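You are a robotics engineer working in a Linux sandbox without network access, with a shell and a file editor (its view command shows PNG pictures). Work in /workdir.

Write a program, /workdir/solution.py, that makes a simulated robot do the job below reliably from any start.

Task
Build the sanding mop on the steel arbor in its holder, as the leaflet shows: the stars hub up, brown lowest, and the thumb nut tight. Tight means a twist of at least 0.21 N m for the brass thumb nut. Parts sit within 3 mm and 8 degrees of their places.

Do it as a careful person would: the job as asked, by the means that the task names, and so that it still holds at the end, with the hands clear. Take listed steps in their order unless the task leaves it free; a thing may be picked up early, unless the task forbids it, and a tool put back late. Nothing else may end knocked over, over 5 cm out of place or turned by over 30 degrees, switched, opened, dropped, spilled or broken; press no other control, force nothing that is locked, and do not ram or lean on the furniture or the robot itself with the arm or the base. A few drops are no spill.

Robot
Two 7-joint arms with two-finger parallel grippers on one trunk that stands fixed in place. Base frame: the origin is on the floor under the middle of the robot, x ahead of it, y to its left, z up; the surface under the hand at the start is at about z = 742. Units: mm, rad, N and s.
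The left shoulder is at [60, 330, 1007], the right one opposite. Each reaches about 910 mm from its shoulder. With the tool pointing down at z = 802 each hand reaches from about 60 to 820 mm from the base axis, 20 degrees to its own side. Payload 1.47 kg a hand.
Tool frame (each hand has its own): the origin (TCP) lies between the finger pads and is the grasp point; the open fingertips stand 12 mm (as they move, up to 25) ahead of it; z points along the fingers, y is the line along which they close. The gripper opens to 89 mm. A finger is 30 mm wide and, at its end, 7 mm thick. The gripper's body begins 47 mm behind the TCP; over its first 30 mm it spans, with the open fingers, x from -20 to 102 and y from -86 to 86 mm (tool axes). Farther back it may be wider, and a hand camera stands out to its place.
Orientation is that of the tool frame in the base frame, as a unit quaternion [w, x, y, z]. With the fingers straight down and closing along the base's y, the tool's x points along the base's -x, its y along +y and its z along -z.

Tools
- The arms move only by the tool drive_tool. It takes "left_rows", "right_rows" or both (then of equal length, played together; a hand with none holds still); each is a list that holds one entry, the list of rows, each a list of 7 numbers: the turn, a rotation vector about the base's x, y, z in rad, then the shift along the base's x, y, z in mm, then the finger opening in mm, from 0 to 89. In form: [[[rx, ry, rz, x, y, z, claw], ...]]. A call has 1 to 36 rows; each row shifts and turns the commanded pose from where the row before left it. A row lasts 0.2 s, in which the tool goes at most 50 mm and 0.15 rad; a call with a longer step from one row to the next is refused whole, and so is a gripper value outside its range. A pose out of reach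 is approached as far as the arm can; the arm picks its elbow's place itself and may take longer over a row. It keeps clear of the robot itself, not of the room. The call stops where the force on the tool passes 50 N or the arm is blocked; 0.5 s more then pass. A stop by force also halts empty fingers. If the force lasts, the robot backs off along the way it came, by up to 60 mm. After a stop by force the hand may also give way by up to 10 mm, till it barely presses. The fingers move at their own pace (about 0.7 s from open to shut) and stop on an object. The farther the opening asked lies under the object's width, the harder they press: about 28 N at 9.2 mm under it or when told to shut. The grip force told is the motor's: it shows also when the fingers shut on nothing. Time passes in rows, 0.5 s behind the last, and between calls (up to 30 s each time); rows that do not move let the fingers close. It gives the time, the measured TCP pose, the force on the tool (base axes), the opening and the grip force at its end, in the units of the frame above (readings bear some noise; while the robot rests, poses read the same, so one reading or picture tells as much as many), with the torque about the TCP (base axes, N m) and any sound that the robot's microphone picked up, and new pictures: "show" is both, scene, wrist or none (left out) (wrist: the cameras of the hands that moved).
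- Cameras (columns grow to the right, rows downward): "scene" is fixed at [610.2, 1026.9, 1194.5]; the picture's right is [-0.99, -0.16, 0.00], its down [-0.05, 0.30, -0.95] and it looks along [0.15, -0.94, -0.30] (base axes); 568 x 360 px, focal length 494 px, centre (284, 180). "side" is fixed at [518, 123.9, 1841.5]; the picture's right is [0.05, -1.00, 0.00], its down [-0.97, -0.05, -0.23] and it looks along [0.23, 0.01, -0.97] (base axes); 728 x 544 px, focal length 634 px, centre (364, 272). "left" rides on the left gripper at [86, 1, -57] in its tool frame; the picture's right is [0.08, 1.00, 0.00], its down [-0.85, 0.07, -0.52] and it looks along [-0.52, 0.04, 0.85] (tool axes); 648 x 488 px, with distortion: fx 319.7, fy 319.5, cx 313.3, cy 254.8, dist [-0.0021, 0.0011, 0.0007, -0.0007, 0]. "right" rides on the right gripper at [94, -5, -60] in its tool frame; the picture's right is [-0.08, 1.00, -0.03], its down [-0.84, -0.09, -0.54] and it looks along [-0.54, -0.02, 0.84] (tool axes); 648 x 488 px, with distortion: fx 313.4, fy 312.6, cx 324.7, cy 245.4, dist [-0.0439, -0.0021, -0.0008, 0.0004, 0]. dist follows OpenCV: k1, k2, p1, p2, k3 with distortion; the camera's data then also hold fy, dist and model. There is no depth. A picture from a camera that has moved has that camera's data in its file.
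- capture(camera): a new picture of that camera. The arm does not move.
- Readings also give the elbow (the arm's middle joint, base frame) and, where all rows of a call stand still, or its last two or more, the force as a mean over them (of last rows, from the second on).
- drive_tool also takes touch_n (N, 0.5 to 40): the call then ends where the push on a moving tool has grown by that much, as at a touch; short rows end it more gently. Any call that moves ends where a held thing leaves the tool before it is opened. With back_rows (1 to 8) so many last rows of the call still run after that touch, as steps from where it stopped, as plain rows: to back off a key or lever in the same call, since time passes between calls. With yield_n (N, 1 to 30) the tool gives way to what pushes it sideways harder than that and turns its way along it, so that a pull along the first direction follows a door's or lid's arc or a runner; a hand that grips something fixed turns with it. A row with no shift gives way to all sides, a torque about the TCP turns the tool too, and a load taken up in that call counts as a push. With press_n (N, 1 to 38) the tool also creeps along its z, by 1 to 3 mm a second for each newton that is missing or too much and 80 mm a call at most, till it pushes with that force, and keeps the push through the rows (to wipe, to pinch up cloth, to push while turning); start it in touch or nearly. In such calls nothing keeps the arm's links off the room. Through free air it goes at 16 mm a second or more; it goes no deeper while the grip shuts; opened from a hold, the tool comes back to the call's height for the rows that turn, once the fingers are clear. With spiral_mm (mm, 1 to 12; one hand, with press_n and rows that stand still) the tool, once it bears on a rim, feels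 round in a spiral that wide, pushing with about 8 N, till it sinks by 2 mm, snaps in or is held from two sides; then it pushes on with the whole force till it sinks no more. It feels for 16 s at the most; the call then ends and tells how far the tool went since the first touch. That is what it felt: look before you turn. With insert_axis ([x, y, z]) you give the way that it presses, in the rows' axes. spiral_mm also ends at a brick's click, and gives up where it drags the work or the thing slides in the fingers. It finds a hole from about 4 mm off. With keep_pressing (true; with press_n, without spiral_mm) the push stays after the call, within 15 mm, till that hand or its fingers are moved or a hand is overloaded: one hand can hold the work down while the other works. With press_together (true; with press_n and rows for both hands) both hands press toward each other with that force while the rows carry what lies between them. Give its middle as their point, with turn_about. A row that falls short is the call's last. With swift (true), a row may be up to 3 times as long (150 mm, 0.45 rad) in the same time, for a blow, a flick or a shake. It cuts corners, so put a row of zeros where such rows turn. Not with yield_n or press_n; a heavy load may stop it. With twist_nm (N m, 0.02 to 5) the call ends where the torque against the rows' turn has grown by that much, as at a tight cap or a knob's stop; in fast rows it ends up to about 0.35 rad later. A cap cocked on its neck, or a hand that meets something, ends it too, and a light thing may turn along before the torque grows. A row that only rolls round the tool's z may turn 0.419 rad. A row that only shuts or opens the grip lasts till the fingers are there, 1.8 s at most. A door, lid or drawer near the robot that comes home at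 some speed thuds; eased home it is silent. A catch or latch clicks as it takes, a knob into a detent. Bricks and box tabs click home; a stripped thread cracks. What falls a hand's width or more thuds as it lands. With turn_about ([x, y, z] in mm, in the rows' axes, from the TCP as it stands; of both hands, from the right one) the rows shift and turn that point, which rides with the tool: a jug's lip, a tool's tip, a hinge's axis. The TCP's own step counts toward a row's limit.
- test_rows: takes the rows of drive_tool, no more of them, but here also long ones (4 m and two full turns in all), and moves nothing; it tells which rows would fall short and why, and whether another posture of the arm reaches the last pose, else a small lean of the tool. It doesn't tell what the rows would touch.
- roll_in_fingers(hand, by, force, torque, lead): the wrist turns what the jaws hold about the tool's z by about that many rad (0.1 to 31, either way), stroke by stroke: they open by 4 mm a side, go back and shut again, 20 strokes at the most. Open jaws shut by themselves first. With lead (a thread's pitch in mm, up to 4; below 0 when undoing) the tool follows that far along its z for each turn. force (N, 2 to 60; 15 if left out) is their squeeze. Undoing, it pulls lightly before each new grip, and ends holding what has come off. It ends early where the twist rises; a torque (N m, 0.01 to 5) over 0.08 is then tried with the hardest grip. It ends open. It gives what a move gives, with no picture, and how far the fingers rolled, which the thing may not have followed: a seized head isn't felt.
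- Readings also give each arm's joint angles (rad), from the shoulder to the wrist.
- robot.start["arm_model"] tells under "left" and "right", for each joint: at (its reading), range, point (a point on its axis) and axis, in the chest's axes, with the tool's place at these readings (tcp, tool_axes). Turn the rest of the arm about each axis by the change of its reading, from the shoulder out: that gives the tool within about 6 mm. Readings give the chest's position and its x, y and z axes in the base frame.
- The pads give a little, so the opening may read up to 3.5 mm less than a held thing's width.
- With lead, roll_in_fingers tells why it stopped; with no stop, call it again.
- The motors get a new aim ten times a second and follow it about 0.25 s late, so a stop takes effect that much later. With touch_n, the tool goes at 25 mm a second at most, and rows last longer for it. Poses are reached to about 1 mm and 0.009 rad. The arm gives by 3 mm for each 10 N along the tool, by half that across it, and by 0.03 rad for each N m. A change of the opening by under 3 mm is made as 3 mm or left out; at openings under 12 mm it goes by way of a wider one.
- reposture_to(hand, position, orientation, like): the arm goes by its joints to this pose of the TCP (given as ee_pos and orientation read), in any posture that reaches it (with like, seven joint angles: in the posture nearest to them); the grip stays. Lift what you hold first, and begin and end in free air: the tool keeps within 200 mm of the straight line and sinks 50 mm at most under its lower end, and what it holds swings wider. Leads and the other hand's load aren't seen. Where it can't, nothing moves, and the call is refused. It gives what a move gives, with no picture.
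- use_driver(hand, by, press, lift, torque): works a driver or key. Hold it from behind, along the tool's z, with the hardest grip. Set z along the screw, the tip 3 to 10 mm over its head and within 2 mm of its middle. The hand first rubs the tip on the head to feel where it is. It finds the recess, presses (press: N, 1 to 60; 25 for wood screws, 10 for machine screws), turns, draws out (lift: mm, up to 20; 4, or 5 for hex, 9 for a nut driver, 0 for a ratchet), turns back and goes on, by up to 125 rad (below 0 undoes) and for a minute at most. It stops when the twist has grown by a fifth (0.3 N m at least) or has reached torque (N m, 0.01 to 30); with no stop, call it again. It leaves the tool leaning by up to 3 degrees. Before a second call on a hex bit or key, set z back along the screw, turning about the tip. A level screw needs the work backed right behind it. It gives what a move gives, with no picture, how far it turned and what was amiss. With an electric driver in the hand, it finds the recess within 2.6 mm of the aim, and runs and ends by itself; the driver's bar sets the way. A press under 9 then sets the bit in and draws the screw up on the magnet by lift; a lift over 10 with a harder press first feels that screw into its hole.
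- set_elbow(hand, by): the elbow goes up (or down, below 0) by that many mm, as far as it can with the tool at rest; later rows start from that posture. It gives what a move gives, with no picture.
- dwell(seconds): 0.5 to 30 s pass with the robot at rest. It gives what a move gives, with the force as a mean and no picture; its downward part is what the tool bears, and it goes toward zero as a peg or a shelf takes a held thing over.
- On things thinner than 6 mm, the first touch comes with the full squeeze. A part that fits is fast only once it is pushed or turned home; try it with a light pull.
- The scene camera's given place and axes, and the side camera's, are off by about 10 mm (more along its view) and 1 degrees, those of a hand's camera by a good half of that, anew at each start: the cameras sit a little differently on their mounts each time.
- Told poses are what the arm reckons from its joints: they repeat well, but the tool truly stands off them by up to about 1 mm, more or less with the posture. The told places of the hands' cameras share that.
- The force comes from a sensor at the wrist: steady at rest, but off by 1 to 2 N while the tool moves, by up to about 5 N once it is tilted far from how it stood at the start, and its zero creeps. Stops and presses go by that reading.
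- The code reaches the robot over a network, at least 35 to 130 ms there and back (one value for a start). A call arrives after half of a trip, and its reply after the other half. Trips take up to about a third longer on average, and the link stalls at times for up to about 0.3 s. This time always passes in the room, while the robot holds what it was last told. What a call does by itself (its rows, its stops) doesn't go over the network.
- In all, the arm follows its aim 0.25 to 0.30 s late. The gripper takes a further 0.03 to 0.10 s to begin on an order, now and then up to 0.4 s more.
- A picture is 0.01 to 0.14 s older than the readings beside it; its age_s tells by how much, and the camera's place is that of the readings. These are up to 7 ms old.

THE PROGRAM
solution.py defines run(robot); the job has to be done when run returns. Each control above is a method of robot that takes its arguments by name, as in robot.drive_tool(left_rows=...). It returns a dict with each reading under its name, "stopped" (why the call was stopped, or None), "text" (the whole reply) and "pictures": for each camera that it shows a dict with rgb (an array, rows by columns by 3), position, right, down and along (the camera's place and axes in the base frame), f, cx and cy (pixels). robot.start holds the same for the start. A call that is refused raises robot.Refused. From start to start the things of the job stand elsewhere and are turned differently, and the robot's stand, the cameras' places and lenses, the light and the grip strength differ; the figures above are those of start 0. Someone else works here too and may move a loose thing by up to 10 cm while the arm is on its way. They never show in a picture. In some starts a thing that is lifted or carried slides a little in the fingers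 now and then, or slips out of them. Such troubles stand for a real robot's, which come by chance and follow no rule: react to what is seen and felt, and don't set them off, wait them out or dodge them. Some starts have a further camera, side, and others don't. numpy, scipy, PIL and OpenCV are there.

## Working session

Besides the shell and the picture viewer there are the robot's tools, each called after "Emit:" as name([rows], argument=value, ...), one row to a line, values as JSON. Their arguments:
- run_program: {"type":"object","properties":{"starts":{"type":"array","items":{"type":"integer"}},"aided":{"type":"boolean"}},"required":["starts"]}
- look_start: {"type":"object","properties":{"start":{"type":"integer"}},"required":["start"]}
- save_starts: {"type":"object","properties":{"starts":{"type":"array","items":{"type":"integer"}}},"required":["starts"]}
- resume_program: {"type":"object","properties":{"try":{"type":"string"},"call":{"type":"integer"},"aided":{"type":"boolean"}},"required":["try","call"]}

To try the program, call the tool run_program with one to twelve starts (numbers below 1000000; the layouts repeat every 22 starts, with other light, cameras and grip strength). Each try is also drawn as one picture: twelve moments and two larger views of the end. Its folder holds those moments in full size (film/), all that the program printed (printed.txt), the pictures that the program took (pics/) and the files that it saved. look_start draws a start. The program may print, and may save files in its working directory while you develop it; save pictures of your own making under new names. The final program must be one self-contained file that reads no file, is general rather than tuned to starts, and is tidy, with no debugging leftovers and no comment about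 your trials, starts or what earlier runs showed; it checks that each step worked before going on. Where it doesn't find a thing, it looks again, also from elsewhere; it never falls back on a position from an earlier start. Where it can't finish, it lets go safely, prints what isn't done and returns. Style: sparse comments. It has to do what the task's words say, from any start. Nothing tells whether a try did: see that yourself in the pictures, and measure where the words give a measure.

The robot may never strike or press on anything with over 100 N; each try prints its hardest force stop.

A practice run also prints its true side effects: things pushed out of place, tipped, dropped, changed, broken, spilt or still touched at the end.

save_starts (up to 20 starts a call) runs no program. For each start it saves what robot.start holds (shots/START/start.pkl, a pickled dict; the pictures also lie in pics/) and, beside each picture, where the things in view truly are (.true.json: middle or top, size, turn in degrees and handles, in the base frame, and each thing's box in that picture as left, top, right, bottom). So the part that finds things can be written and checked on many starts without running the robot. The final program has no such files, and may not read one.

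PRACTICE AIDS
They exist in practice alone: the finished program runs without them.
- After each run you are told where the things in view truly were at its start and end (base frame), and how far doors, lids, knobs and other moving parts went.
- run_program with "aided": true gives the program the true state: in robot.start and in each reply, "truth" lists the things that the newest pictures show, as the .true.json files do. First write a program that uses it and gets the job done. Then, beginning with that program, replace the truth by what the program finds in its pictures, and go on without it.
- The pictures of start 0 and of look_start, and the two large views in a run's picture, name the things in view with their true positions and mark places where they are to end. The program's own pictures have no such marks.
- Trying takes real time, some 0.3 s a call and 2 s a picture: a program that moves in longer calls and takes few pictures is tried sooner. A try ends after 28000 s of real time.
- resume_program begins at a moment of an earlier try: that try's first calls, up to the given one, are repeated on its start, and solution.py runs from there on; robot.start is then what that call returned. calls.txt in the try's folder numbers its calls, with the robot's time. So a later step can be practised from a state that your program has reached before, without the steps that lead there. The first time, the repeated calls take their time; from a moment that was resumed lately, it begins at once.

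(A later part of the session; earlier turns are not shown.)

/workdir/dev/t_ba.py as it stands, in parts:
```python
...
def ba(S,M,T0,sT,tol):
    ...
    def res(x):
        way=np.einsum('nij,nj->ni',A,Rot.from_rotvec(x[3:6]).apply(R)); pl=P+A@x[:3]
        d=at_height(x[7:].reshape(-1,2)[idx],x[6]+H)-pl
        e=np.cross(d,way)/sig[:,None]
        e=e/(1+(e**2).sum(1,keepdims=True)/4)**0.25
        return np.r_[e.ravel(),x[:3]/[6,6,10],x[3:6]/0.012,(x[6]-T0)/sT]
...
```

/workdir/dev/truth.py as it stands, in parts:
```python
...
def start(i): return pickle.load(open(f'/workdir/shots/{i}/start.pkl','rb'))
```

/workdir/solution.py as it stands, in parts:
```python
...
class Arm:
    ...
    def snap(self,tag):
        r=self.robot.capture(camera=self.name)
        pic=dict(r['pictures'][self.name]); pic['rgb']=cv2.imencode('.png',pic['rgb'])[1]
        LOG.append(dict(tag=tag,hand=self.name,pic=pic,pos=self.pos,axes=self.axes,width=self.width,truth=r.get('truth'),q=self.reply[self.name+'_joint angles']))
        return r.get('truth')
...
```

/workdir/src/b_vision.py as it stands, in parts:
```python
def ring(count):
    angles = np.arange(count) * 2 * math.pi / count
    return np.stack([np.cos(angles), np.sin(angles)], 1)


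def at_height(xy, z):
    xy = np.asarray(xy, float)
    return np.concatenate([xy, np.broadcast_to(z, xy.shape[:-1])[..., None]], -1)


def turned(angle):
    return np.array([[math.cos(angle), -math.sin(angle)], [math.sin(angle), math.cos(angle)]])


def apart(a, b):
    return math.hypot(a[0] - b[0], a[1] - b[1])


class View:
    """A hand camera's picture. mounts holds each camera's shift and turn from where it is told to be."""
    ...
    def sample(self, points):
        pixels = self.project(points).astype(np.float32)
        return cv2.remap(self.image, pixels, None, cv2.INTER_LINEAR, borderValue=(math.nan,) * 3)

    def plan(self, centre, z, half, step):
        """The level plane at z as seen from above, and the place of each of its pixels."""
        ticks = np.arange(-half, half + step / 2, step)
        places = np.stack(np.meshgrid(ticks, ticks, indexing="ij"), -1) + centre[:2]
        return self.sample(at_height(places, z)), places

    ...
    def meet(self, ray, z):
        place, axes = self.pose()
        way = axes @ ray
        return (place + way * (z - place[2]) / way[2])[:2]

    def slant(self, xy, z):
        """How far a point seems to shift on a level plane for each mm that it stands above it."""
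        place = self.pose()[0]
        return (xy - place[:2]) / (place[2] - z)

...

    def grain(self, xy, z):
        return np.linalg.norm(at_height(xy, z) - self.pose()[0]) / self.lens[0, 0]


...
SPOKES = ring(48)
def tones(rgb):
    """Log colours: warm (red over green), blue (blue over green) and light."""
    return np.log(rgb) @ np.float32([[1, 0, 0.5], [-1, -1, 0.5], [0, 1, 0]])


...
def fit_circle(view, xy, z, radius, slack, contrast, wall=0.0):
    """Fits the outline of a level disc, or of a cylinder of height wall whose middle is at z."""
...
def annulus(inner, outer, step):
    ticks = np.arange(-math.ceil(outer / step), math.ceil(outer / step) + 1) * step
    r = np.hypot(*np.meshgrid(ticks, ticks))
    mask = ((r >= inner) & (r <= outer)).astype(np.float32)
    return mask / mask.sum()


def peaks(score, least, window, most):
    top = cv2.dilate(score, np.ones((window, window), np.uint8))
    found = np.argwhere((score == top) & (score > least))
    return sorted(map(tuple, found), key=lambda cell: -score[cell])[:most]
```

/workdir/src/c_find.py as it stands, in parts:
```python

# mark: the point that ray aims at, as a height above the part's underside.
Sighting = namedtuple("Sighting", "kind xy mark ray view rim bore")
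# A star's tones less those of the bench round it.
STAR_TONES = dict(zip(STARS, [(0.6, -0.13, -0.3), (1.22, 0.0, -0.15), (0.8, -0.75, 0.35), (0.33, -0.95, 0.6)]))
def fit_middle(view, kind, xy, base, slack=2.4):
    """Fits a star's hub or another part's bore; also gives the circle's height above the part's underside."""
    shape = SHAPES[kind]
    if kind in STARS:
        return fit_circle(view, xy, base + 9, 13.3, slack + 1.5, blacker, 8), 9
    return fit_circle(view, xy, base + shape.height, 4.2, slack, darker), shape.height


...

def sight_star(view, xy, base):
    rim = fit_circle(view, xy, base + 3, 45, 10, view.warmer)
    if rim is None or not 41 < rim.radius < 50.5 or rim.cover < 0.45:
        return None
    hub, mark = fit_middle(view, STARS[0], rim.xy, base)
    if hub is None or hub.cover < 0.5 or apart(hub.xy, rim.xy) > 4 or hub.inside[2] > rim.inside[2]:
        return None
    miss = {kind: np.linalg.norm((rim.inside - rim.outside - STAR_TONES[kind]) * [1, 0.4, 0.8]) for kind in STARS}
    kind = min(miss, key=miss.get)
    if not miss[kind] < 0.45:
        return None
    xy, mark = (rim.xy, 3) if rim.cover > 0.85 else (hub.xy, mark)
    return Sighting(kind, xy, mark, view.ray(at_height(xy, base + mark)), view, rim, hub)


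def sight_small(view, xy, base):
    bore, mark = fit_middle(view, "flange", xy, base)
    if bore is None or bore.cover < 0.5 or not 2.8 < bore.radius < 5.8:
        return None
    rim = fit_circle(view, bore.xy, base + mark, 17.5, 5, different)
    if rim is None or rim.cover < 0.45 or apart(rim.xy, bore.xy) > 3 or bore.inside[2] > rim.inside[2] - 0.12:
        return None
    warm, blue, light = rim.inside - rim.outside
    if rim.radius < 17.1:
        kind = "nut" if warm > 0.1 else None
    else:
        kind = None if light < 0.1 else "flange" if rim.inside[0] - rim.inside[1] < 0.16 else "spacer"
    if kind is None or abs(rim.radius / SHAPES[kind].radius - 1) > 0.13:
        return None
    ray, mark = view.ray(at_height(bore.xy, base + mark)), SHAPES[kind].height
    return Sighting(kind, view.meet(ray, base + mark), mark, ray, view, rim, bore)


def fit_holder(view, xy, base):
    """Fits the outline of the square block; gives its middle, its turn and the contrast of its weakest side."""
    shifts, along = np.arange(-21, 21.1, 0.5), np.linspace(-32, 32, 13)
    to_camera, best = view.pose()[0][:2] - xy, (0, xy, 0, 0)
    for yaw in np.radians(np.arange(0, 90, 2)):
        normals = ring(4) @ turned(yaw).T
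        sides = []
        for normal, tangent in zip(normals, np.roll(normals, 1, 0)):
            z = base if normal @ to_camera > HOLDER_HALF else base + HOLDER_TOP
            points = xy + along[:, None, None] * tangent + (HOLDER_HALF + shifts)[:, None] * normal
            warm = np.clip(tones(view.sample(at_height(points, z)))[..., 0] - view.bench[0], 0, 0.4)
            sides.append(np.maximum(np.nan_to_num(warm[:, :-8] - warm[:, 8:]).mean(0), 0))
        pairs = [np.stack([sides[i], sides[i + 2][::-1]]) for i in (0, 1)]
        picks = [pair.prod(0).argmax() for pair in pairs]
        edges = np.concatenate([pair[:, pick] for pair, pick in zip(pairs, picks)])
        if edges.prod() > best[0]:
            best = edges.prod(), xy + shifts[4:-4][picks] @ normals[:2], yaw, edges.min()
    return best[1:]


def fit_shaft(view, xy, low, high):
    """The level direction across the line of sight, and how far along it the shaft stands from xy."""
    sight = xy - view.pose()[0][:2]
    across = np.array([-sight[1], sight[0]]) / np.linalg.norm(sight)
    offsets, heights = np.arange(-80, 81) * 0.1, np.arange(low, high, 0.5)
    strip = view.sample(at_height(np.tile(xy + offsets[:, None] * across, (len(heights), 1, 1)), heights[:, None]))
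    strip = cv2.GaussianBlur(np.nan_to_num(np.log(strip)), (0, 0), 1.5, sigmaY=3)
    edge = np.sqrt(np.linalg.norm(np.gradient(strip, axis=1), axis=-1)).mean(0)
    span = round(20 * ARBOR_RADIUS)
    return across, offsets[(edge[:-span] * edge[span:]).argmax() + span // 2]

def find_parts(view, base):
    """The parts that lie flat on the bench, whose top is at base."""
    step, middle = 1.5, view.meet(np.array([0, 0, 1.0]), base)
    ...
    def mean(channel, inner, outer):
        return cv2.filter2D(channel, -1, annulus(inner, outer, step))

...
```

```bash
cd /workdir && cat > src/a_head.py <<'EOF'
"""Builds the sanding mop on its arbor and tightens the thumb nut. Units: mm, rad, N, N m."""
import math
from collections import namedtuple

import cv2
import numpy as np
from scipy.optimize import least_squares
from scipy.spatial.transform import Rotation as Rot

# width: across the wall that the jaws take; foot: where that wall begins above the part's underside.
Shape = namedtuple("Shape", "radius height width foot")
STARS = ("brown star", "red star", "orange star", "yellow star")
SHAPES = {"flange": Shape(19, 10, 38, 0), "spacer": Shape(20, 9, 40, 0), "nut": Shape(15, 12, 30, 1),
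          **{star: Shape(45, 13, 27, 3.5) for star in STARS}}
ORDER = ("flange", "brown star", "spacer", "red star", "spacer", "orange star", "spacer", "yellow star",
         "flange", "nut")
HOLDER_HALF, ARBOR_RADIUS = 40, 4
# Heights above the bench.
HOLDER_TOP, COLLAR_TOP, ARBOR_TOP, TRAVEL = 40, 43, 157, 203
SEATS = COLLAR_TOP + np.cumsum([0] + [SHAPES[kind].height for kind in ORDER])
BENCH_ABOUT = 742
TWIST = 0.3
SHOULDERS = {"left": np.array([60.0, 330.0, 1007.0]), "right": np.array([60.0, -330.0, 1007.0])}


class Again(Exception):
    """A step went wrong but may be begun anew."""


class Stuck(Exception):
    """The job can't be finished."""
EOF
python3 - <<'EOF'
s=open('/workdir/src/c_find.py').read()
s=s.replace('''# mark: the point that ray aims at, as a height above the part's underside.
Sighting = namedtuple("Sighting", "kind xy mark ray view rim bore")''','''# ray aims at the point of the part's axis that lies mark above its underside.
Sighting = namedtuple("Sighting", "kind xy mark ray view rim")''')
s=s.replace(", view, rim, hub)",", view, rim)").replace(", view, rim, bore)",", view, rim)")
s=s.replace('''"flange" if rim.inside[0] - rim.inside[1] < 0.16 else "spacer"''','''"spacer" if woodiness(rim) > 0 else "flange"''')
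s=s.replace('''def sight_star(''','''def woodiness(rim):
    """Spacers are a little wider and yellower than flanges."""
    return rim.radius - 19.35 + 2 * (rim.inside[0] - rim.inside[1] - 0.13)


def sight_star(''')
s=s.replace("span // 2]\n\ndef","span // 2]\n\n\ndef")
s+='''

def find_holder(view, base, stars):
    step, middle = 3.0, view.meet(np.array([0, 0, 1.0]), base)
    image, places = view.plan(middle, base + HOLDER_TOP / 2, 520, step)
    warm = np.clip(np.nan_to_num(tones(image)[..., 0] - view.bench[0]), 0, 0.35)
    score = cv2.filter2D(warm, -1, annulus(0, 38, step)) - cv2.filter2D(warm, -1, annulus(60, 75, step))
    fits = [fit_holder(view, places[cell], base) for cell in peaks(score, 0.1, 21, 8)
            if all(apart(places[cell], star) > 50 for star in stars)]
    return [fit for fit in fits if fit.contrast > 0.07]
'''
s=s.replace('''gives its middle, its turn and the contrast of its weakest side."""''','''contrast is that of its weakest side."""''').replace("    return best[1:]","    return Block(*best[1:])")
s=s.replace('''# A star's tones less''','''Block = namedtuple("Block", "xy yaw contrast")
# A star's tones less''')
open('/workdir/src/c_find.py','w').write(s)
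EOF
cat > src/d_bench.py <<'EOF'


class Part:
    """A part as long as it lies in one place."""

    def __init__(self, sighting):
        self.sightings, self.kind, self.xy, self.there = [], sighting.kind, sighting.xy, True

    def like(self, kind):
        return abs(SHAPES[kind].radius - SHAPES[self.kind].radius) < 2

    def woodiness(self):
        hand = self.sightings[0].view.hand
        return np.median([woodiness(seen.rim) for seen in self.sightings if seen.view.hand == hand])


def doubt(sighting):
    return math.hypot(0.4, 0.0014 * np.linalg.norm(sighting.ray))


class Bench:
    """What the hand cameras have shown of the bench so far."""
    MAP_MIDDLE, MAP_HALF, MAP_STEP = np.array([600.0, 0.0]), 1000, 4

    def __init__(self):
        self.mounts = {hand: np.zeros(6) for hand in SHOULDERS}
        self.trued = set()
        self.top = BENCH_ABOUT
        self.tracks = []
        self.wood_limit = 0.0
        self.arbor = self.holder = self.outside = None
        self.clear = np.zeros((2 * self.MAP_HALF // self.MAP_STEP + 1,) * 2, bool)
        self.built = 0

    def parts(self, kind=None):
        return [part for part in self.tracks if part.there and kind in (None, part.kind)]

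    def note(self, view):
        """Takes in a picture; gives the parts that it shows, each with its sighting."""
        trued, shown = view.hand in self.trued, {}
        for seen in find_parts(view, self.top):
            if self.behind_stack(seen):
                continue
            near = [part for part in self.parts() if part.like(seen.kind) and apart(part.xy, seen.xy) < 30]
            part = min(near, key=lambda part: apart(part.xy, seen.xy), default=None)
            if part and trued and apart(part.xy, seen.xy) > 4 * (doubt(seen) + min(map(doubt, part.sightings))):
                part.there, part = False, None
            if part is None:
                part = Part(seen)
                self.tracks.append(part)
            part.sightings.append(seen)
            shown[part] = seen
        if trued:
            for part in self.parts():
                if part not in shown and view.shows_bench(at_height(part.xy + 11 * SPOKES[None], self.top + 9)).all():
                    part.there = False
        self.sum_up()
        if trued:
            self.chart(view)
        return shown

    def behind_stack(self, seen):
        if self.arbor is None:
            return False
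        heights = np.arange(seen.mark, SEATS[self.built] + 1, 4)
        return any(apart(seen.view.meet(seen.ray, self.top + up), self.arbor) < HOLDER_HALF for up in heights)

    def sum_up(self):
        for part in self.parts():
            weights = [doubt(seen) ** -4 for seen in part.sightings]
            part.xy = np.average([seen.view.meet(seen.ray, self.top + seen.mark) for seen in part.sightings], 0, weights)
            kinds = [seen.kind for seen in reversed(part.sightings)]
            part.kind = max(kinds, key=kinds.count)
        washers = [part for part in self.parts() if part.like("flange")]
        scores = sorted(part.woodiness() for part in washers if len(part.sightings) > 2)
        flanges, spacers = (ORDER[self.built:].count(kind) for kind in ("flange", "spacer"))
        if flanges and spacers and len(scores) == flanges + spacers and scores[flanges] > scores[flanges - 1] + 0.6:
            self.wood_limit = (scores[flanges] + scores[flanges - 1]) / 2
        for part in washers:
            part.kind = "spacer" if part.woodiness() > self.wood_limit else "flange"

    def true_cameras(self):
        """Finds the cameras' mounts and the bench's height that make all sightings of each part agree."""
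        pairs = [(index, seen) for index, part in enumerate(self.tracks) if len(part.sightings) > 1
                 for seen in part.sightings]
        if len(pairs) < 6:
            return
        track, hand, place, axes, ray, mark, sigma = map(np.array, zip(*(
            (index, list(SHOULDERS).index(seen.view.hand), seen.view.told_place, seen.view.told_axes,
             seen.ray / np.linalg.norm(seen.ray), seen.mark, doubt(seen)) for index, seen in pairs)))
        share = (track[:, None] == track) * (np.einsum("nj,nj->n", axes[:, 2], ray) / sigma) ** 2
        share /= share.sum(1, keepdims=True)

        def misfit(guess):
            mount = guess[:12].reshape(2, 6)[hand]
            eye = place + np.einsum("nij,nj->ni", axes, mount[:, :3])
            way = np.einsum("nij,nj->ni", axes, Rot.from_rotvec(mount[:, 3:]).apply(ray))
            hits = eye + way * ((guess[12] + mark - eye[:, 2]) / way[:, 2])[:, None]
            miss = np.cross(share @ hits - eye, way) / sigma[:, None]
            miss /= (1 + (miss ** 2).sum(1, keepdims=True) / 4) ** 0.35
            return np.r_[miss.ravel(), (guess - expected) / spread]

        expected, spread = np.r_[np.zeros(12), BENCH_ABOUT], np.array([6, 6, 10, 0.012, 0.012, 0.012] * 2 + [8])
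        best = least_squares(misfit, np.r_[(*self.mounts.values(), self.top)], x_scale=spread).x
        self.mounts.update(zip(SHOULDERS, best[:12].reshape(2, 6)))
        self.top = best[12]
        self.sum_up()

    def review(self, views):
        """Trues a camera by its first pictures, then takes them in anew."""
        self.true_cameras()
        self.trued.add(views[0].hand)
        for part in self.tracks:
            part.sightings = [seen for seen in part.sightings if seen.view not in views]
        self.tracks = [part for part in self.tracks if part.sightings]
        self.sum_up()
        for view in views:
            self.note(view)
        self.true_cameras()

    def chart(self, view):
        """Keeps, for each place, how far it lies outside what was seen as bench; below 0 inside."""
        places = grid(self.MAP_MIDDLE, self.MAP_HALF, self.MAP_STEP)
        bare = view.shows_bench(at_height(places, self.top)) & (np.linalg.norm(view.slant(places, self.top), axis=-1) < 1.5)
        self.clear |= cv2.morphologyEx(np.uint8(bare), cv2.MORPH_OPEN, np.ones((3, 3))) > 0
        for xy, radius in [(self.arbor, 75)] + [(part.xy, SHAPES[part.kind].radius + 12) for part in self.parts()]:
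            self.clear |= np.linalg.norm(places - xy, axis=-1) < radius
        clear = cv2.morphologyEx(np.uint8(self.clear), cv2.MORPH_CLOSE, np.ones((7, 7)))
        self.outside = self.MAP_STEP * (cv2.distanceTransform(1 - clear, cv2.DIST_L2, 5)
                                        - cv2.distanceTransform(clear, cv2.DIST_L2, 5))

    def beyond(self, xy):
        cells = np.rint((xy - self.MAP_MIDDLE + self.MAP_HALF) / self.MAP_STEP).astype(int)
        return self.outside[tuple(np.clip(cells, 0, len(self.outside) - 1).T)]

    def clearance(self, points, built, skip):
        """The least room between the points and all but skip. Unknown ground counts as a steep bank."""
        xy, up = points[:, :2], points[:, 2] - self.top
        posts = [(self.arbor, ARBOR_RADIUS + 4, ARBOR_TOP), (self.arbor, 46 if built > 1 else 20, SEATS[built])]
        for part in self.parts():
            shape = SHAPES[part.kind]
            if part is not skip and apart(part.xy, xy[0]) < 220:
                posts += [(part.xy, shape.radius, shape.foot), (part.xy, shape.width / 2, shape.height)]
        gaps = [np.maximum(np.hypot(*(xy - middle).T) - radius, up - height) for middle, radius, height in posts]
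        beside = np.abs((xy - self.holder.xy) @ turned(self.holder.yaw)).max(1) - HOLDER_HALF
        return np.min(gaps + [np.maximum(beside, up - HOLDER_TOP), 0.45 * up - self.beyond(xy)])

    def free_spots(self, radius):
        """Places for a part to be put down, the roomiest and nearest to the arbor first."""
        spots = grid(self.arbor, 330, 15).reshape(-1, 2)
        room = self.room_at(spots) - radius
        cost = np.linalg.norm(spots - self.arbor, axis=1) - 6 * np.minimum(room, 40)
        return [spots[index] for index in np.argsort(cost) if room[index] > 12]

    def room_at(self, xy):
        discs = [(self.arbor, 95)] + [(part.xy, SHAPES[part.kind].radius) for part in self.parts()]
        return np.min([-self.beyond(xy) - 25] + [np.linalg.norm(xy - at, axis=-1) - radius for at, radius in discs], 0)
EOF
cat > src/e_arm.py <<'EOF'


def fingertips(opening):
    """How far the fingertips stand ahead of the TCP."""
    return np.interp(opening, [0, 20, 30, 40, 50, 60, 89], [24.3, 25, 25, 24, 22.7, 21, 12.3])


def hand_points(opening, tip):
    """Points that fill the fingers, knuckles, body, camera and wrist, in the tool frame."""
    half = opening / 2
    boxes = [((-15, 15), (half, half + 7), (tip - 8, tip)), ((-15, 15), (half, half + 13), (tip - 40, tip - 8)),
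             ((-20, 20), (half, half + 46), (tip - 95, tip - 40)), ((-37, 37), (0, 52), (-130, -47)),
             ((-54, -37), (0, 18), (-126, -87)), ((37, 112), (0, 22), (-125, -40)), ((-45, 45), (0, 45), (-280, -130))]
    points = np.concatenate([
        np.stack(np.meshgrid(*(np.linspace(a, b, 2 + int((b - a) / step)) for (a, b), step in zip(box, (10, 10, 30)))),
                 -1).reshape(-1, 3) for box in boxes])
    return np.concatenate([points, points * [1, -1, 1]])


class Arm:
    """roll turns the camera's side of the hand away from straight outward; lean tips the fingers to that side."""
    TO_WRIST, WRIST_ASIDE, REACH = 247, 76, 632

    def __init__(self, robot, name):
        self.robot, self.name, self.shoulder = robot, name, SHOULDERS[name]
        self.read(robot.start)
        self.take_pose()
        self.claw = min(self.width, 89.0)
        self.eye = (robot.start["pictures"][name]["position"] - self.pos) @ self.axes

    def read(self, reply):
        w, x, y, z = reply[self.name + "_orientation"]
        self.pos = np.array(reply[self.name + "_ee_pos"], float)
        self.axes = Rot.from_quat([x, y, z, w]).as_matrix()
        self.width = reply[self.name + "_width"]
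        self.wrist = reply[self.name + "_joint angles"][6] * (1 if self.name == "left" else -1)
        return reply

    def take_pose(self):
        roll = math.atan2(self.axes[1, 0], self.axes[0, 0]) - self.heading(self.pos)
        self.roll = self.wrist + math.remainder(roll - self.wrist, 2 * math.pi)
        self.aim, self.lean = self.pos, math.asin(self.axes[2, 0])

    def heading(self, place):
        return math.atan2(place[1] - self.shoulder[1], place[0] - self.shoulder[0])

    def out(self, distance, heading, z):
        """A place at a distance from the shoulder; headings grow to the arm's own side."""
        return at_height(self.shoulder[:2] + turned(math.copysign(1, self.shoulder[1]) * heading)[:, 0] * distance, z)

    def axes_at(self, place, roll, lean):
        return Rot.from_euler("ZY", [self.heading(place) + roll, -lean]).as_matrix() * [1, -1, -1]

    def wrist_at(self, place, roll, lean):
        along = self.axes_at(place, roll, lean)[:, 2]
        back = place - self.TO_WRIST * along
        aside = np.cross(along, np.cross(self.shoulder - back, along))
        return back + self.WRIST_ASIDE * aside / np.linalg.norm(aside)

    def overreach(self, place, roll=0.0, lean=0.0):
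        return np.linalg.norm(self.wrist_at(place, roll, lean) - self.shoulder) - self.REACH

    def drawn_in(self, place, roll, lean):
        inward = -at_height(turned(self.heading(place))[:, 0], 0)
        return place + inward * max(0.0, self.overreach(place, roll, lean))

    def forearm_points(self, place, roll, lean):
        line = np.linspace(self.wrist_at(place, roll, lean), self.shoulder, 40)[:20]
        aside = at_height(turned(self.heading(place))[:, 1], 0)
        return np.concatenate([line + 50 * (x * aside + [0, 0, z]) for x, z in ring(24)[12:]])

    def drive(self, rows, **options):
        rows = np.array(rows, float)
        reply = self.read(self.robot.drive_tool(**{self.name + "_rows": [rows.tolist()]}, **options))
        self.claw, self.aim = rows[-1, 6], self.aim + rows[:, 3:6].sum(0)
        if reply["stopped"] or "press_n" in options or np.linalg.norm(self.aim - self.pos) > 4:
            self.take_pose()
        # The commanded pose isn't told: it is reckoned from the rows and drawn toward the readings.
        self.aim = self.aim + 0.4 * (self.pos - self.aim)
        return not reply["stopped"]

    def go(self, place, roll=None, lean=None, claw=None, step=40.0, **options):
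        """Moves in a straight line; tells whether it went without a stop."""
        begin = np.r_[self.aim, self.roll, self.lean]
        end = np.r_[place, self.roll if roll is None else roll, self.lean if lean is None else lean]
        astray = Rot.from_matrix(self.axes @ self.axes_at(self.aim, self.roll, self.lean).T).as_rotvec()
        count = max(1, math.ceil(np.linalg.norm(end[:3] - self.aim) / step))
        while True:
            poses = np.linspace(begin, end, count + 1)
            frames = (Rot.from_rotvec(np.linspace(astray, 0 * astray, count + 1))
                      * Rot.from_matrix(np.array([self.axes_at(pose[:3], *pose[3:]) for pose in poses])))
            turns = frames[1:] * frames[:-1].inv()
            if turns.magnitude().max() < 0.145:
                break
            count += 1
        rows = np.c_[turns.as_rotvec(), np.diff(poses[:, :3], axis=0), [self.claw if claw is None else claw] * count]
        self.roll, self.lean = end[3:]
        return all(self.drive(rows[first:first + 36], **options) for first in range(0, count, 36))

    def jaws(self, opening):
        self.drive([[0, 0, 0, 0, 0, 0, opening]])

    def press(self, force, **options):
        self.drive([[0, 0, 0, 0, 0, 0, self.claw]] * 3, press_n=force, **options)

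    def holds(self, kind):
        return -3.5 < self.width - SHAPES[kind].width < 2

    def screw(self, by, **options):
        reply = self.read(self.robot.roll_in_fingers(hand=self.name, by=by, lead=math.copysign(1.25, by), **options))
        self.take_pose()
        self.claw = self.width
        return reply
EOF
cat > src/f_job.py <<'EOF'


Grasp = namedtuple("Grasp", "arm kind roll lean room")
# rise: the TCP's height above the part's underside; offset: the part's axis in the tool's x and y.
Hold = namedtuple("Hold", "grasp rise offset")
ROLLS = np.linspace(-2.5, 2.5, 21)
LEANS = (0.0, 0.15, 0.3, 0.42, 0.54, 0.66, 0.8, -0.15, -0.3)
JAW_ROOM = 14


class Job:
    def __init__(self, robot):
        self.robot, self.bench = robot, Bench()
        self.arm, self.helper = Arm(robot, "left"), Arm(robot, "right")
        self.busy = self.hold = None
        self.first_views = {hand: [] for hand in SHOULDERS}
        self.tight = False

    def build(self):
        self.persist(self.find_arbor)
        self.search(lambda: all(len(self.bench.parts(kind)) >= ORDER.count(kind) for kind in SHAPES))
        self.persist(self.make_room)
        for index in range(len(ORDER)):
            self.persist(self.fit, index)
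        self.tighten()

    @staticmethod
    def persist(step, *details):
        for tries_left in reversed(range(8)):
            try:
                return step(*details)
            except Again as why:
                if not tries_left:
                    raise Stuck(why) from why

    # Moving

    def move(self, arm, place, roll=None, lean=None, **options):
        went = arm.go(place, roll, lean, **options)
        self.check_hold()
        if not went or np.linalg.norm(arm.pos - place) > 8:
            raise Again(f"the {arm.name} hand was held up on its way")

    def check_hold(self):
        if self.hold and not self.hold.grasp.arm.holds(self.hold.grasp.kind):
            kind, self.hold = self.hold.grasp.kind, None
            raise Again(f"the {kind} slipped out of the fingers")

    def rise(self, arm):
        z = self.bench.top + TRAVEL
        if arm.pos[2] < z - 30:
            self.move(arm, arm.drawn_in(at_height(arm.aim[:2], z), arm.roll, arm.lean), step=25)
        elif arm.pos[2] < z - 3:
            self.move(arm, at_height(arm.aim[:2], z))

    def park(self, arm):
        self.rise(arm)
        self.move(arm, arm.out(250, 0.3, 1100), lean=0)

    def travel(self, arm, place, roll=0.0, lean=0.0, claw=None):
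        if self.busy is not arm:
            self.park(self.helper if arm is self.arm else self.arm)
            self.busy = arm
        self.rise(arm)
        place = at_height(place[:2], max(self.bench.top + TRAVEL, *place[2:], 0))
        self.move(arm, arm.drawn_in(place, roll, lean), roll, lean, claw=claw)

    # Looking

    def view(self, arm):
        return View(self.robot.capture(camera=arm.name)["pictures"][arm.name], arm.name, self.bench.mounts)

    def look(self, arm):
        view = self.view(arm)
        if arm.name not in self.bench.trued:
            self.first_views[arm.name].append(view)
        return self.bench.note(view)

    def look_down(self, arm, distance, heading):
        self.travel(arm, arm.out(distance, heading, 1130), 0, 0.55, claw=89)
        self.look(arm)

    def search(self, found):
        """Looks over the bench from one place after another until found() holds."""
        for distance, heading in ((470, -0.2), (470, 0.3), (470, -0.75), (330, -0.45), (330, 0.3), (600, 0.1),
                                  (600, -0.5), (380, -1.1)):
            if not found():
                self.persist(self.look_down, self.arm, distance, heading)
        return found()

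    def survey(self):
        blocks = []
        for arm, distance in ((self.arm, 470), (self.arm, 340), (self.helper, 470)):
            for heading in (0.35, -0.2, -0.75):
                self.look_down(arm, distance, heading)
            self.bench.true_cameras()
            stars = [part.xy for part in self.bench.parts() if part.kind in STARS and len(part.sightings) > 1]
            for view in self.first_views[arm.name][-3:]:
                blocks += find_holder(view, self.bench.top, stars)
            groups = [[other for other in blocks if apart(block.xy, other.xy) < 15] for block in blocks]
            group = max(groups, key=lambda group: sum(block.contrast for block in group), default=[])
            if len(group) > 1:
                return np.mean([block.xy for block in group], 0)
        raise Stuck("the arbor's holder wasn't found")

    def find_arbor(self):
        bench = self.bench
        if bench.arbor is None:
            bench.arbor = self.survey()
        over = at_height(bench.arbor, bench.top + ARBOR_TOP + 30)
        if self.helper.overreach(over) < self.arm.overreach(over) - 50:
            self.arm, self.helper = self.helper, self.arm
            for heading in (-0.2, -0.75):
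                self.look_down(self.arm, 470, heading)
        if self.arm.overreach(over) > 20:
            raise Stuck("the arbor stands beyond the arms' reach")
        self.measure_arbor()

    def measure_arbor(self):
        """Sights the shaft from three sides by rolling the hand over it, so that the camera's errors cancel."""
        arm, bench, views = self.arm, self.bench, []
        for roll in math.copysign(2.0, arm.roll) * np.array([1, -1, 0]):
            self.travel(arm, bench.arbor, roll, claw=89)
            views.append(self.view(arm))
            bench.note(views[-1])
        if arm.name not in bench.trued:
            bench.review(self.first_views[arm.name] + views)
        blocks = [fit_holder(view, bench.arbor, bench.top) for view in views]
        middle = np.median([block.xy for block in blocks], 0)
        aimed, bench.arbor = apart(middle, bench.arbor) < 12, middle
        if not aimed or np.median([block.contrast for block in blocks]) < 0.07:
            raise Again("the holder wasn't seen clearly")
        bench.holder = max(blocks, key=lambda block: block.contrast)._replace(xy=middle)
        across, offsets = zip(*(fit_shaft(view, middle, bench.top + 100, bench.top + ARBOR_TOP - 5) for view in views))
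        *shift, bias = np.linalg.solve(np.c_[across, np.ones(3)], offsets)
        if np.linalg.norm(shift) < 2.5 and abs(bias) < 1.5:
            bench.arbor = middle + shift

    def sees_on_stack(self, index):
        bench, kind = self.bench, ORDER[index]
        shape, seat = SHAPES[kind], bench.top + SEATS[index]
        self.travel(self.arm, bench.arbor, claw=shape.width + 24)
        view = self.view(self.arm)
        if kind in STARS:
            circle = fit_middle(view, kind, bench.arbor, seat)[0]
        else:
            circle = fit_circle(view, bench.arbor, seat + shape.height, shape.radius, 2.5, different)
        return (circle is not None and circle.cover > 0.6 and apart(circle.xy, bench.arbor) < 2
                and abs(2 * circle.radius - shape.width) < 2)

    def offset_in_hand(self, kind, rise):
        arm, view = self.arm, self.view(self.arm)
        tcp = view.told_place - arm.axes @ arm.eye
        circle, mark = fit_middle(view, kind, tcp[:2], tcp[2] - rise)
        if circle is None or circle.cover < 0.4:
            return None
        return ((at_height(circle.xy, tcp[2] - rise + mark) - tcp) @ arm.axes)[:2]

    # Picking up and putting down

    def grasp_place(self, grasp, xy):
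        """The TCP's place that puts the fingertips' lowest edge just over the foot of the part's wall."""
        shape, axes = SHAPES[grasp.kind], grasp.arm.axes_at(xy, grasp.roll, grasp.lean)
        side, ahead = math.copysign(1, grasp.lean), axes[:2, 0] / np.linalg.norm(axes[:2, 0])
        inset = 2.2 / max(math.tan(abs(grasp.lean)), 2.2 / 15)
        edge = at_height(xy - side * inset * ahead, self.bench.top + shape.foot + 1.0)
        return edge - axes @ [-15 * side, 0, fingertips(shape.width)]

    def plan(self, kind, xy, part=None, arms=None, leans=(0.0,), built=None):
        """The easiest grasp that leaves room round the hand, or None. Upright and by the working hand by default."""
        bench, width, best, least = self.bench, SHAPES[kind].width, None, math.inf
        hand = hand_points(width + JAW_ROOM, fingertips(width))
        options = [(4 * abs(roll) + 40 * abs(lean) + 22 * (arm is self.helper), Grasp(arm, kind, roll, lean, 0))
                   for arm in arms or [self.arm] for lean in leans for roll in ROLLS]
        for effort, grasp in sorted(options, key=lambda option: option[0]):
            if effort > least:
                break
            pose = self.grasp_place(grasp, xy), grasp.roll, grasp.lean
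            if grasp.arm.overreach(*pose) > 0 or apart(xy, grasp.arm.shoulder) < 170:
                continue
            points = np.concatenate([pose[0] + hand @ grasp.arm.axes_at(*pose).T, grasp.arm.forearm_points(*pose)])
            room = bench.clearance(points, bench.built if built is None else built, part)
            cost = effort + 2 * max(0, 14 - room) + 0.15 * max(0, bench.beyond(points[:len(hand), :2]).max() + 15)
            if room > 2 and cost < least:
                best, least = grasp._replace(room=room), cost
        return best

    def pick(self, part, grasp):
        arm, bench, kind = grasp.arm, self.bench, part.kind
        width = SHAPES[kind].width
        if arm.name not in bench.trued:
            self.look_down(arm, 470, -0.7)
            for roll in (-1.8, 1.8, 0):
                self.travel(arm, at_height(part.xy, bench.top + 290), roll)
                self.look(arm)
            bench.review(self.first_views[arm.name])
        self.travel(arm, self.grasp_place(grasp, part.xy), grasp.roll, grasp.lean, claw=width + JAW_ROOM)
        known = set(bench.parts())
        for height in (TRAVEL, 70):
            if height < TRAVEL:
                above = at_height(self.grasp_place(grasp, part.xy)[:2], bench.top + height)
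                guard = {"step": 5, "touch_n": 6} if grasp.room < 10 else {"step": 22}
                self.move(arm, arm.drawn_in(above, grasp.roll, grasp.lean), **guard)
            shown = self.look(arm)
            if part not in shown or part.kind != kind:
                part.there = part in shown
                raise Again(f"the {kind} wasn't where it had been seen")
            if any(other not in known and apart(other.xy, part.xy) < SHAPES[other.kind].radius + 50 for other in shown):
                raise Again(f"something came to lie beside the {kind}")
        bench.true_cameras()
        seen = shown[part]
        place = self.grasp_place(grasp, seen.view.meet(seen.ray, bench.top + seen.mark))
        if not arm.go(place, step=5, touch_n=5) and arm.pos[2] > place[2] + 2:
            raise Again(f"the fingers met something over the {kind}")
        arm.jaws(width - 10)
        rise = arm.pos[2] - bench.top
        upright = arm is self.arm and not grasp.lean
        offset = self.offset_in_hand(kind, rise) if upright else np.zeros(2)
        if not arm.holds(kind) or offset is None:
            arm.jaws(width + JAW_ROOM)
            raise Again(f"the fingers didn't get a true hold of the {kind}")
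        self.hold, part.there = Hold(grasp, rise, offset), False
        away = part.xy - bench.arbor
        overhang = SHAPES[STARS[0]].radius + SHAPES[kind].radius + 10 - np.linalg.norm(away)
        if overhang > 0:
            self.move(arm, arm.aim + at_height(overhang * away / np.linalg.norm(away), 18), step=6)
        self.rise(arm)

    def put_down(self):
        """Lays the held part on a free spot where the working hand can take it upright."""
        bench, (arm, kind, _, lean, _) = self.bench, self.hold.grasp
        shape = SHAPES[kind]
        for spot in bench.free_spots(shape.radius):
            handy = 300 < apart(spot, self.arm.shoulder) < 660
            grasp = handy and self.plan(kind, spot, arms=[arm], leans=[lean])
            if grasp and grasp.room > 8:
                break
        else:
            raise Stuck(f"there is no free spot for the {kind}")
        place = self.grasp_place(grasp, spot)
        self.travel(arm, place, grasp.roll, lean)
        self.look(arm)
        if bench.room_at(spot) < shape.radius + 8:
            raise Again(f"the spot for the {kind} was taken")
        self.move(arm, arm.drawn_in(place + [0, 0, 28], grasp.roll, lean), step=22)
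        arm.go(place - [0, 0, 2], step=2.5, touch_n=4)
        self.hold = None
        arm.jaws(shape.width + JAW_ROOM)
        self.rise(arm)
        self.look(arm)

    def candidates(self, kind):
        return sorted(self.bench.parts(kind), key=lambda part: apart(part.xy, self.bench.arbor))

    def make_room(self):
        """Moves away those parts beside the holder that the growing mop would keep the hand from."""
        if self.hold:
            self.put_down()
        for index, kind in reversed(list(enumerate(ORDER))):
            for part in self.candidates(kind)[ORDER[:index].count(kind):][:1]:
                now, later = (self.plan(kind, part.xy, part, built=built) for built in (0, index))
                if now and (later.room if later else 0) < min(7, now.room - 2):
                    self.pick(part, now)
                    self.put_down()

    def take(self, kind):
        """Gets the part upright into the working hand, by way of a better spot where need be."""
        for _ in range(3):
            if self.hold:
                self.put_down()
            if not self.search(lambda: self.bench.parts(kind)):
                raise Stuck(f"the {kind} wasn't found lying flat on the bench")
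            part = self.candidates(kind)[0]
            upright = self.plan(kind, part.xy, part)
            grasp = upright or self.plan(kind, part.xy, part, [self.arm, self.helper], LEANS)
            if not grasp:
                raise Stuck(f"the hands can't get at the {kind}")
            self.pick(part, grasp)
            if upright:
                return
        raise Again(f"the {kind} couldn't be brought to a handy spot")

    # Building

    def fit(self, index):
        kind = ORDER[index]
        self.take(kind)
        try:
            self.thread(index)
        except Again:
            if self.hold or not self.sees_on_stack(index):
                raise
        if kind != "nut" and not self.sees_on_stack(index) and not self.feels_seated(index):
            raise Stuck(f"the {kind} didn't go down to its place on the arbor")
        self.bench.built = index + 1

    def thread(self, index):
        arm, bench, kind, hold = self.arm, self.bench, ORDER[index], self.hold
        self.travel(arm, bench.arbor)
        offset = self.offset_in_hand(kind, hold.rise)
        if offset is None or np.linalg.norm(offset - hold.offset) > 1.2:
            raise Again(f"the {kind} slid in the fingers")
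        xy, tip = bench.arbor - offset[0] * arm.axes[:2, 0], bench.top + ARBOR_TOP + hold.rise
        self.move(arm, at_height(xy, tip + 5), step=6, touch_n=4)
        arm.go(at_height(xy, tip - 12), step=1.5, touch_n=3)
        self.check_hold()
        if arm.pos[2] > tip - 4.5:
            arm.press(8, spiral_mm=4)
            self.check_hold()
            if arm.pos[2] > tip - 4.5:
                raise Again(f"the {kind} didn't go over the arbor's tip")
        if kind == "nut":
            arm.press(5)
            self.check_hold()
            self.hold = None
            return
        # The palm stays clear of the arbor's tip; the lowest parts slide the rest of the way.
        lowest = bench.top + max(ARBOR_TOP - 42, SEATS[index] + hold.rise - 2)
        arm.go(at_height(arm.aim[:2], lowest), 0, 0, step=4, touch_n=6)
        self.hold = None
        arm.jaws(SHAPES[kind].width + JAW_ROOM)
        self.rise(arm)

    def feels_seated(self, index):
        """Pushes lightly on the top part, with a fingertip on each side of the arbor, and checks its height."""
        arm, bench = self.arm, self.bench
        self.travel(arm, bench.arbor, claw=18)
        due = bench.top + SEATS[index + 1] + fingertips(18)
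        arm.go(at_height(bench.arbor, max(bench.top + ARBOR_TOP - 42, due - 6)), step=1.5, touch_n=6)
        felt = arm.pos[2]
        self.rise(arm)
        return abs(felt - due) < 3 or self.sees_on_stack(index)

    def tighten(self):
        arm, rolled, risen = self.arm, 0.0, False
        for _ in range(8):
            reply = arm.screw(31, force=15, torque=TWIST)
            rolled += reply["fingers rolled"]
            risen = "rose to the torque" in reply["text"]
            if risen or rolled > 75:
                break
        if not risen:
            raise Stuck("the nut didn't come tight")
        if not self.feels_seated(len(ORDER) - 1):
            raise Stuck("the nut bound before it reached the flange")
        self.tight = True

    def finish(self):
        """Lays down what is still held and takes the hand clear."""
        try:
            if self.hold:
                self.persist(lambda: self.hold and self.put_down())
            if self.busy:
                self.persist(self.park, self.busy)
        except (Stuck, self.robot.Refused) as why:
            print(f"The hands aren't clear: {why}.")


def run(robot):
    job = Job(robot)
    try:
        job.build()
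        print("The mop is built and its nut is tight.")
    except (Stuck, Again, robot.Refused) as why:
        steps = [f"put on the {kind}" for kind in ORDER[job.bench.built:]] + ["tighten the nut"]
        print(f"Not finished: {why}. Not done: {', '.join(steps)}.")
    job.finish()
EOF
python3 - <<'EOF'
s=open('/workdir/src/b_vision.py').read()
s=s.replace('''        ticks = np.arange(-half, half + step / 2, step)
        places = np.stack(np.meshgrid(ticks, ticks, indexing="ij"), -1) + centre[:2]
''','''        places = grid(centre, half, step)
''')
s=s.replace('''def turned(''','''def grid(middle, half, step):
    ticks = np.arange(-half, half + step / 2, step)
    return np.stack(np.meshgrid(ticks, ticks, indexing="ij"), -1) + middle


def turned(''')
s=s.replace('''    def grain(self''','''    def shows_bench(self, points):
        warm, blue, light = np.moveaxis(tones(self.sample(points)) - self.bench, -1, 0)
        return (np.abs(warm) < 0.1) & (np.abs(blue) < 0.13) & (light > -0.7) & (light < 0.3)

    def grain(self''')
open('/workdir/src/b_vision.py','w').write(s)
EOF
cat > dev/trace.py <<'EOF'


# ---- development trace (not part of the final program) ----
import time as _time, traceback as _tb
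_F = open("log.txt", "w"); _T0 = _time.time(); _D = [0]
np.set_printoptions(precision=2, suppress=True, linewidth=250)
def _log(*a):
    print(" " * _D[0] + " ".join(str(x) for x in a), file=_F, flush=True)
def _fmt(x):
    if isinstance(x, Arm): return x.name
    if isinstance(x, Part): return f"<{x.kind} {x.xy} n{len(x.sightings)}>"
    if isinstance(x, Grasp): return f"G({x.arm.name} r{x.roll:.2f} l{x.lean:.2f} room{x.room:.1f})"
    if isinstance(x, dict): return "{" + " ".join(f"{p.kind[:2]}{np.round(s.xy).astype(int).tolist()}" for p, s in x.items()) + "}"
    if isinstance(x, float): return f"{x:.2f}"
    if isinstance(x, View) or callable(x): return "."
    if isinstance(x, list): return "[" + ",".join(map(_fmt, x)) + "]"
    return str(x)
def _wrap(cls, name, enter=True, after=None):
    f = getattr(cls, name)
    def g(self, *a, **k):
        if enter: _log(">", name, *map(_fmt, a), f"(wall {_time.time()-_T0:.0f})")
        _D[0] += 1
        try:
            r = f(self, *a, **k)
        except Exception as e:
            if not getattr(e, "told", 0): e.told = 1; _log("!!", name, type(e).__name__, e)
            raise
        finally:
            _D[0] -= 1
        if not enter or r is not None: _log("=", name, *([] if enter else map(_fmt, a)), "->", _fmt(r), after(self) if after else "")
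        return r
    setattr(cls, name, g)
for _n in "survey measure_arbor pick put_down make_room take fit thread feels_seated sees_on_stack tighten finish look_down recover".split():
    if hasattr(Job, _n): _wrap(Job, _n)
_wrap(Job, "offset_in_hand", False); _wrap(Bench, "note", False)
_wrap(Bench, "true_cameras", False, lambda b: f"top {b.top:.2f} {np.r_[(*b.mounts.values(),)]*([1,1,1,1e3,1e3,1e3]*2)} arbor {b.arbor} wood {b.wood_limit:.2f}")
class _Proxy:
    def __init__(self, robot):
        self.r, self.start, self.Refused, self.n, self.last, self.known = robot, robot.start, robot.Refused, 0, robot.start, set()
        self.truth(robot.start)
    def truth(self, r):
        for t in r.get("truth") or []:
            key = (t["name"], tuple(t["centre"]), t.get("tilt"))
            if key not in self.known and "leaflet" not in t["name"]:
                self.known.add(key); _log("  T", t["name"], t["centre"], "tilt", t.get("tilt"), t.get("foot_top_z"))
    def __getattr__(self, name):
        def call(**k):
            r = getattr(self.r, name)(**k); self.n += 1
            h = k.get("hand") or k.get("camera") or ("left" if "left_rows" in k else "right")
            if name == "capture":
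                _log(f"#{self.n} capture", h)
            else:
                rows = np.array(k.get(h + "_rows", [[[0] * 7]])[0])
                _log(f"#{self.n}", h[0], r["time_s"], "d", np.round(rows[:, 3:6].sum(0), 1), "c", round(rows[-1, 6]), {a: b for a, b in k.items() if "rows" not in a} or "", "->", r[h + "_ee_pos"],
                     "F", r[h + "_force"], "w", r[h + "_width"], r[h + "_gripper_force"], "j7", r[h + "_joint angles"][6], " | ".join(r["text"].split("chest axes")[1].split("\n")[1:])[:260])
            self.truth(r)
            return r
        return call
_run = run
def run(robot):
    try:
        _run(_Proxy(robot))
    except Exception:
        _log(_tb.format_exc()); print(_tb.format_exc()[-600:])
    _log("END", f"(wall {_time.time()-_T0:.0f})")
EOF
cat > build.sh <<'EOF'
#!/bin/sh
# ./build.sh [extra files...]
cd /workdir && cat src/*.py "$@" > solution.py && python3 -m py_compile solution.py && rm -rf __pycache__ && wc -l solution.py
EOF
chmod +x build.sh
cat > dev/short.py <<'EOF'
def _build(self):
    self.persist(self.find_arbor)
    self.search(lambda: all(len(self.bench.parts(kind)) >= ORDER.count(kind) for kind in SHAPES))
    _log("PARTS", *map(_fmt, self.bench.parts()))
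    cv2.imwrite("map.png", np.clip(128 + self.bench.outside, 0, 255).astype(np.uint8)[::-1, ::-1] * np.uint8(np.abs(self.bench.outside[::-1, ::-1]) > 4.5))
    self.persist(self.make_room)
    for index in range(2):
        self.persist(self.fit, index)
Job.build = _build
EOF
./build.sh dev/trace.py dev/short.py
```

```text
1024 solution.py
```

Emit:
run_program(starts=[1,6], aided=true)

```text
start 1: the program ran to its end; ended at 28 s after 17 calls; force stops 0; side effects: none; picture: runs/008_start1/film.png
truly, at the start (base frame, mm): metal flange middle [533.0, 106.0, 751.0], turned -158.0 degrees; brown sanding star middle [814.0, 578.0, 753.0], turned 49.0 degrees; wooden spacer middle [674.0, 444.0, 751.0], turned -54.0 degrees; red sanding star middle [510.0, 263.0, 753.0], turned -32.0 degrees; wooden spacer middle [674.0, -12.0, 751.0], turned -126.0 degrees; orange sanding star middle [758.0, 353.0, 753.0], turned -159.0 degrees; wooden spacer middle [692.0, 47.0, 751.0], turned 0.0 degrees; yellow sanding star middle [612.0, 563.0, 753.0], turned 123.0 degrees; metal flange middle [711.0, 119.0, 751.0], turned 26.0 degrees; brass thumb nut middle [544.0, 351.0, 752.0], turned 10.0 degrees; steel arbor middle [677.0, 251.0, 827.0], turned -100.0 degrees
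truly, at the end (base frame, mm): metal flange middle [533.0, 106.0, 751.0], turned -158.0 degrees; brown sanding star middle [814.0, 578.0, 753.0], turned 49.0 degrees; wooden spacer middle [674.0, 444.0, 751.0], turned -54.0 degrees; red sanding star middle [510.0, 263.0, 753.0], turned -32.0 degrees; wooden spacer middle [674.0, -12.0, 751.0], turned -126.0 degrees; orange sanding star middle [758.0, 353.0, 753.0], turned -159.0 degrees; wooden spacer middle [692.0, 47.0, 751.0], turned 0.0 degrees; yellow sanding star middle [612.0, 563.0, 753.0], turned 123.0 degrees; metal flange middle [711.0, 119.0, 751.0], turned 26.0 degrees; brass thumb nut middle [544.0, 351.0, 752.0], turned 10.0 degrees; steel arbor middle [677.0, 251.0, 827.0], turned -100.0 degrees
Not finished: the left hand was held up on its way. Not done: put on the flange, put on the brown star, put on the spacer, put on the red star, put on the spacer, put on the orange star, put on the spacer, put on the yellow star, put on the flange, put on the nut, tighten the nut.
The hands aren't clear: the left hand was held up on its way.

start 6: the program ran to its end; ended at 114 s after 63 calls; force stops 0; side effects: none; picture: runs/008_start6/film.png
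truly, at the start (base frame, mm): metal flange middle [688.0, 438.0, 736.0], turned -42.0 degrees; brown sanding star middle [640.0, 568.0, 738.0], turned 151.0 degrees; wooden spacer middle [439.0, 461.0, 736.0], turned 45.0 degrees; red sanding star middle [702.0, 240.0, 738.0], turned -109.0 degrees; wooden spacer middle [523.0, 517.0, 736.0], turned 93.0 degrees; orange sanding star middle [543.0, 691.0, 738.0], turned 35.0 degrees; wooden spacer middle [372.0, 463.0, 736.0], turned 82.0 degrees; yellow sanding star middle [348.0, 206.0, 738.0], turned 116.0 degrees; metal flange middle [507.0, 262.0, 736.0], turned 15.0 degrees; brass thumb nut middle [564.0, 322.0, 737.0], turned 62.0 degrees; steel arbor middle [578.0, 412.0, 812.0], turned -80.0 degrees
truly, at the end (base frame, mm): metal flange middle [578.0, 412.0, 779.0], turned 100.0 degrees; brown sanding star middle [578.0, 412.0, 791.0], turned 113.0 degrees; wooden spacer middle [439.0, 461.0, 736.0], turned 45.0 degrees; red sanding star middle [702.0, 240.0, 738.0], turned -109.0 degrees; wooden spacer middle [523.0, 517.0, 736.0], turned 93.0 degrees; orange sanding star middle [543.0, 691.0, 738.0], turned 35.0 degrees; wooden spacer middle [372.0, 463.0, 736.0], turned 82.0 degrees; yellow sanding star middle [348.0, 206.0, 738.0], turned 116.0 degrees; metal flange middle [507.0, 262.0, 736.0], turned 15.0 degrees; brass thumb nut middle [458.0, 321.0, 737.0], turned 133.0 degrees; steel arbor middle [578.0, 412.0, 812.0], turned -80.0 degrees
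The mop is built and its nut is tight.
```

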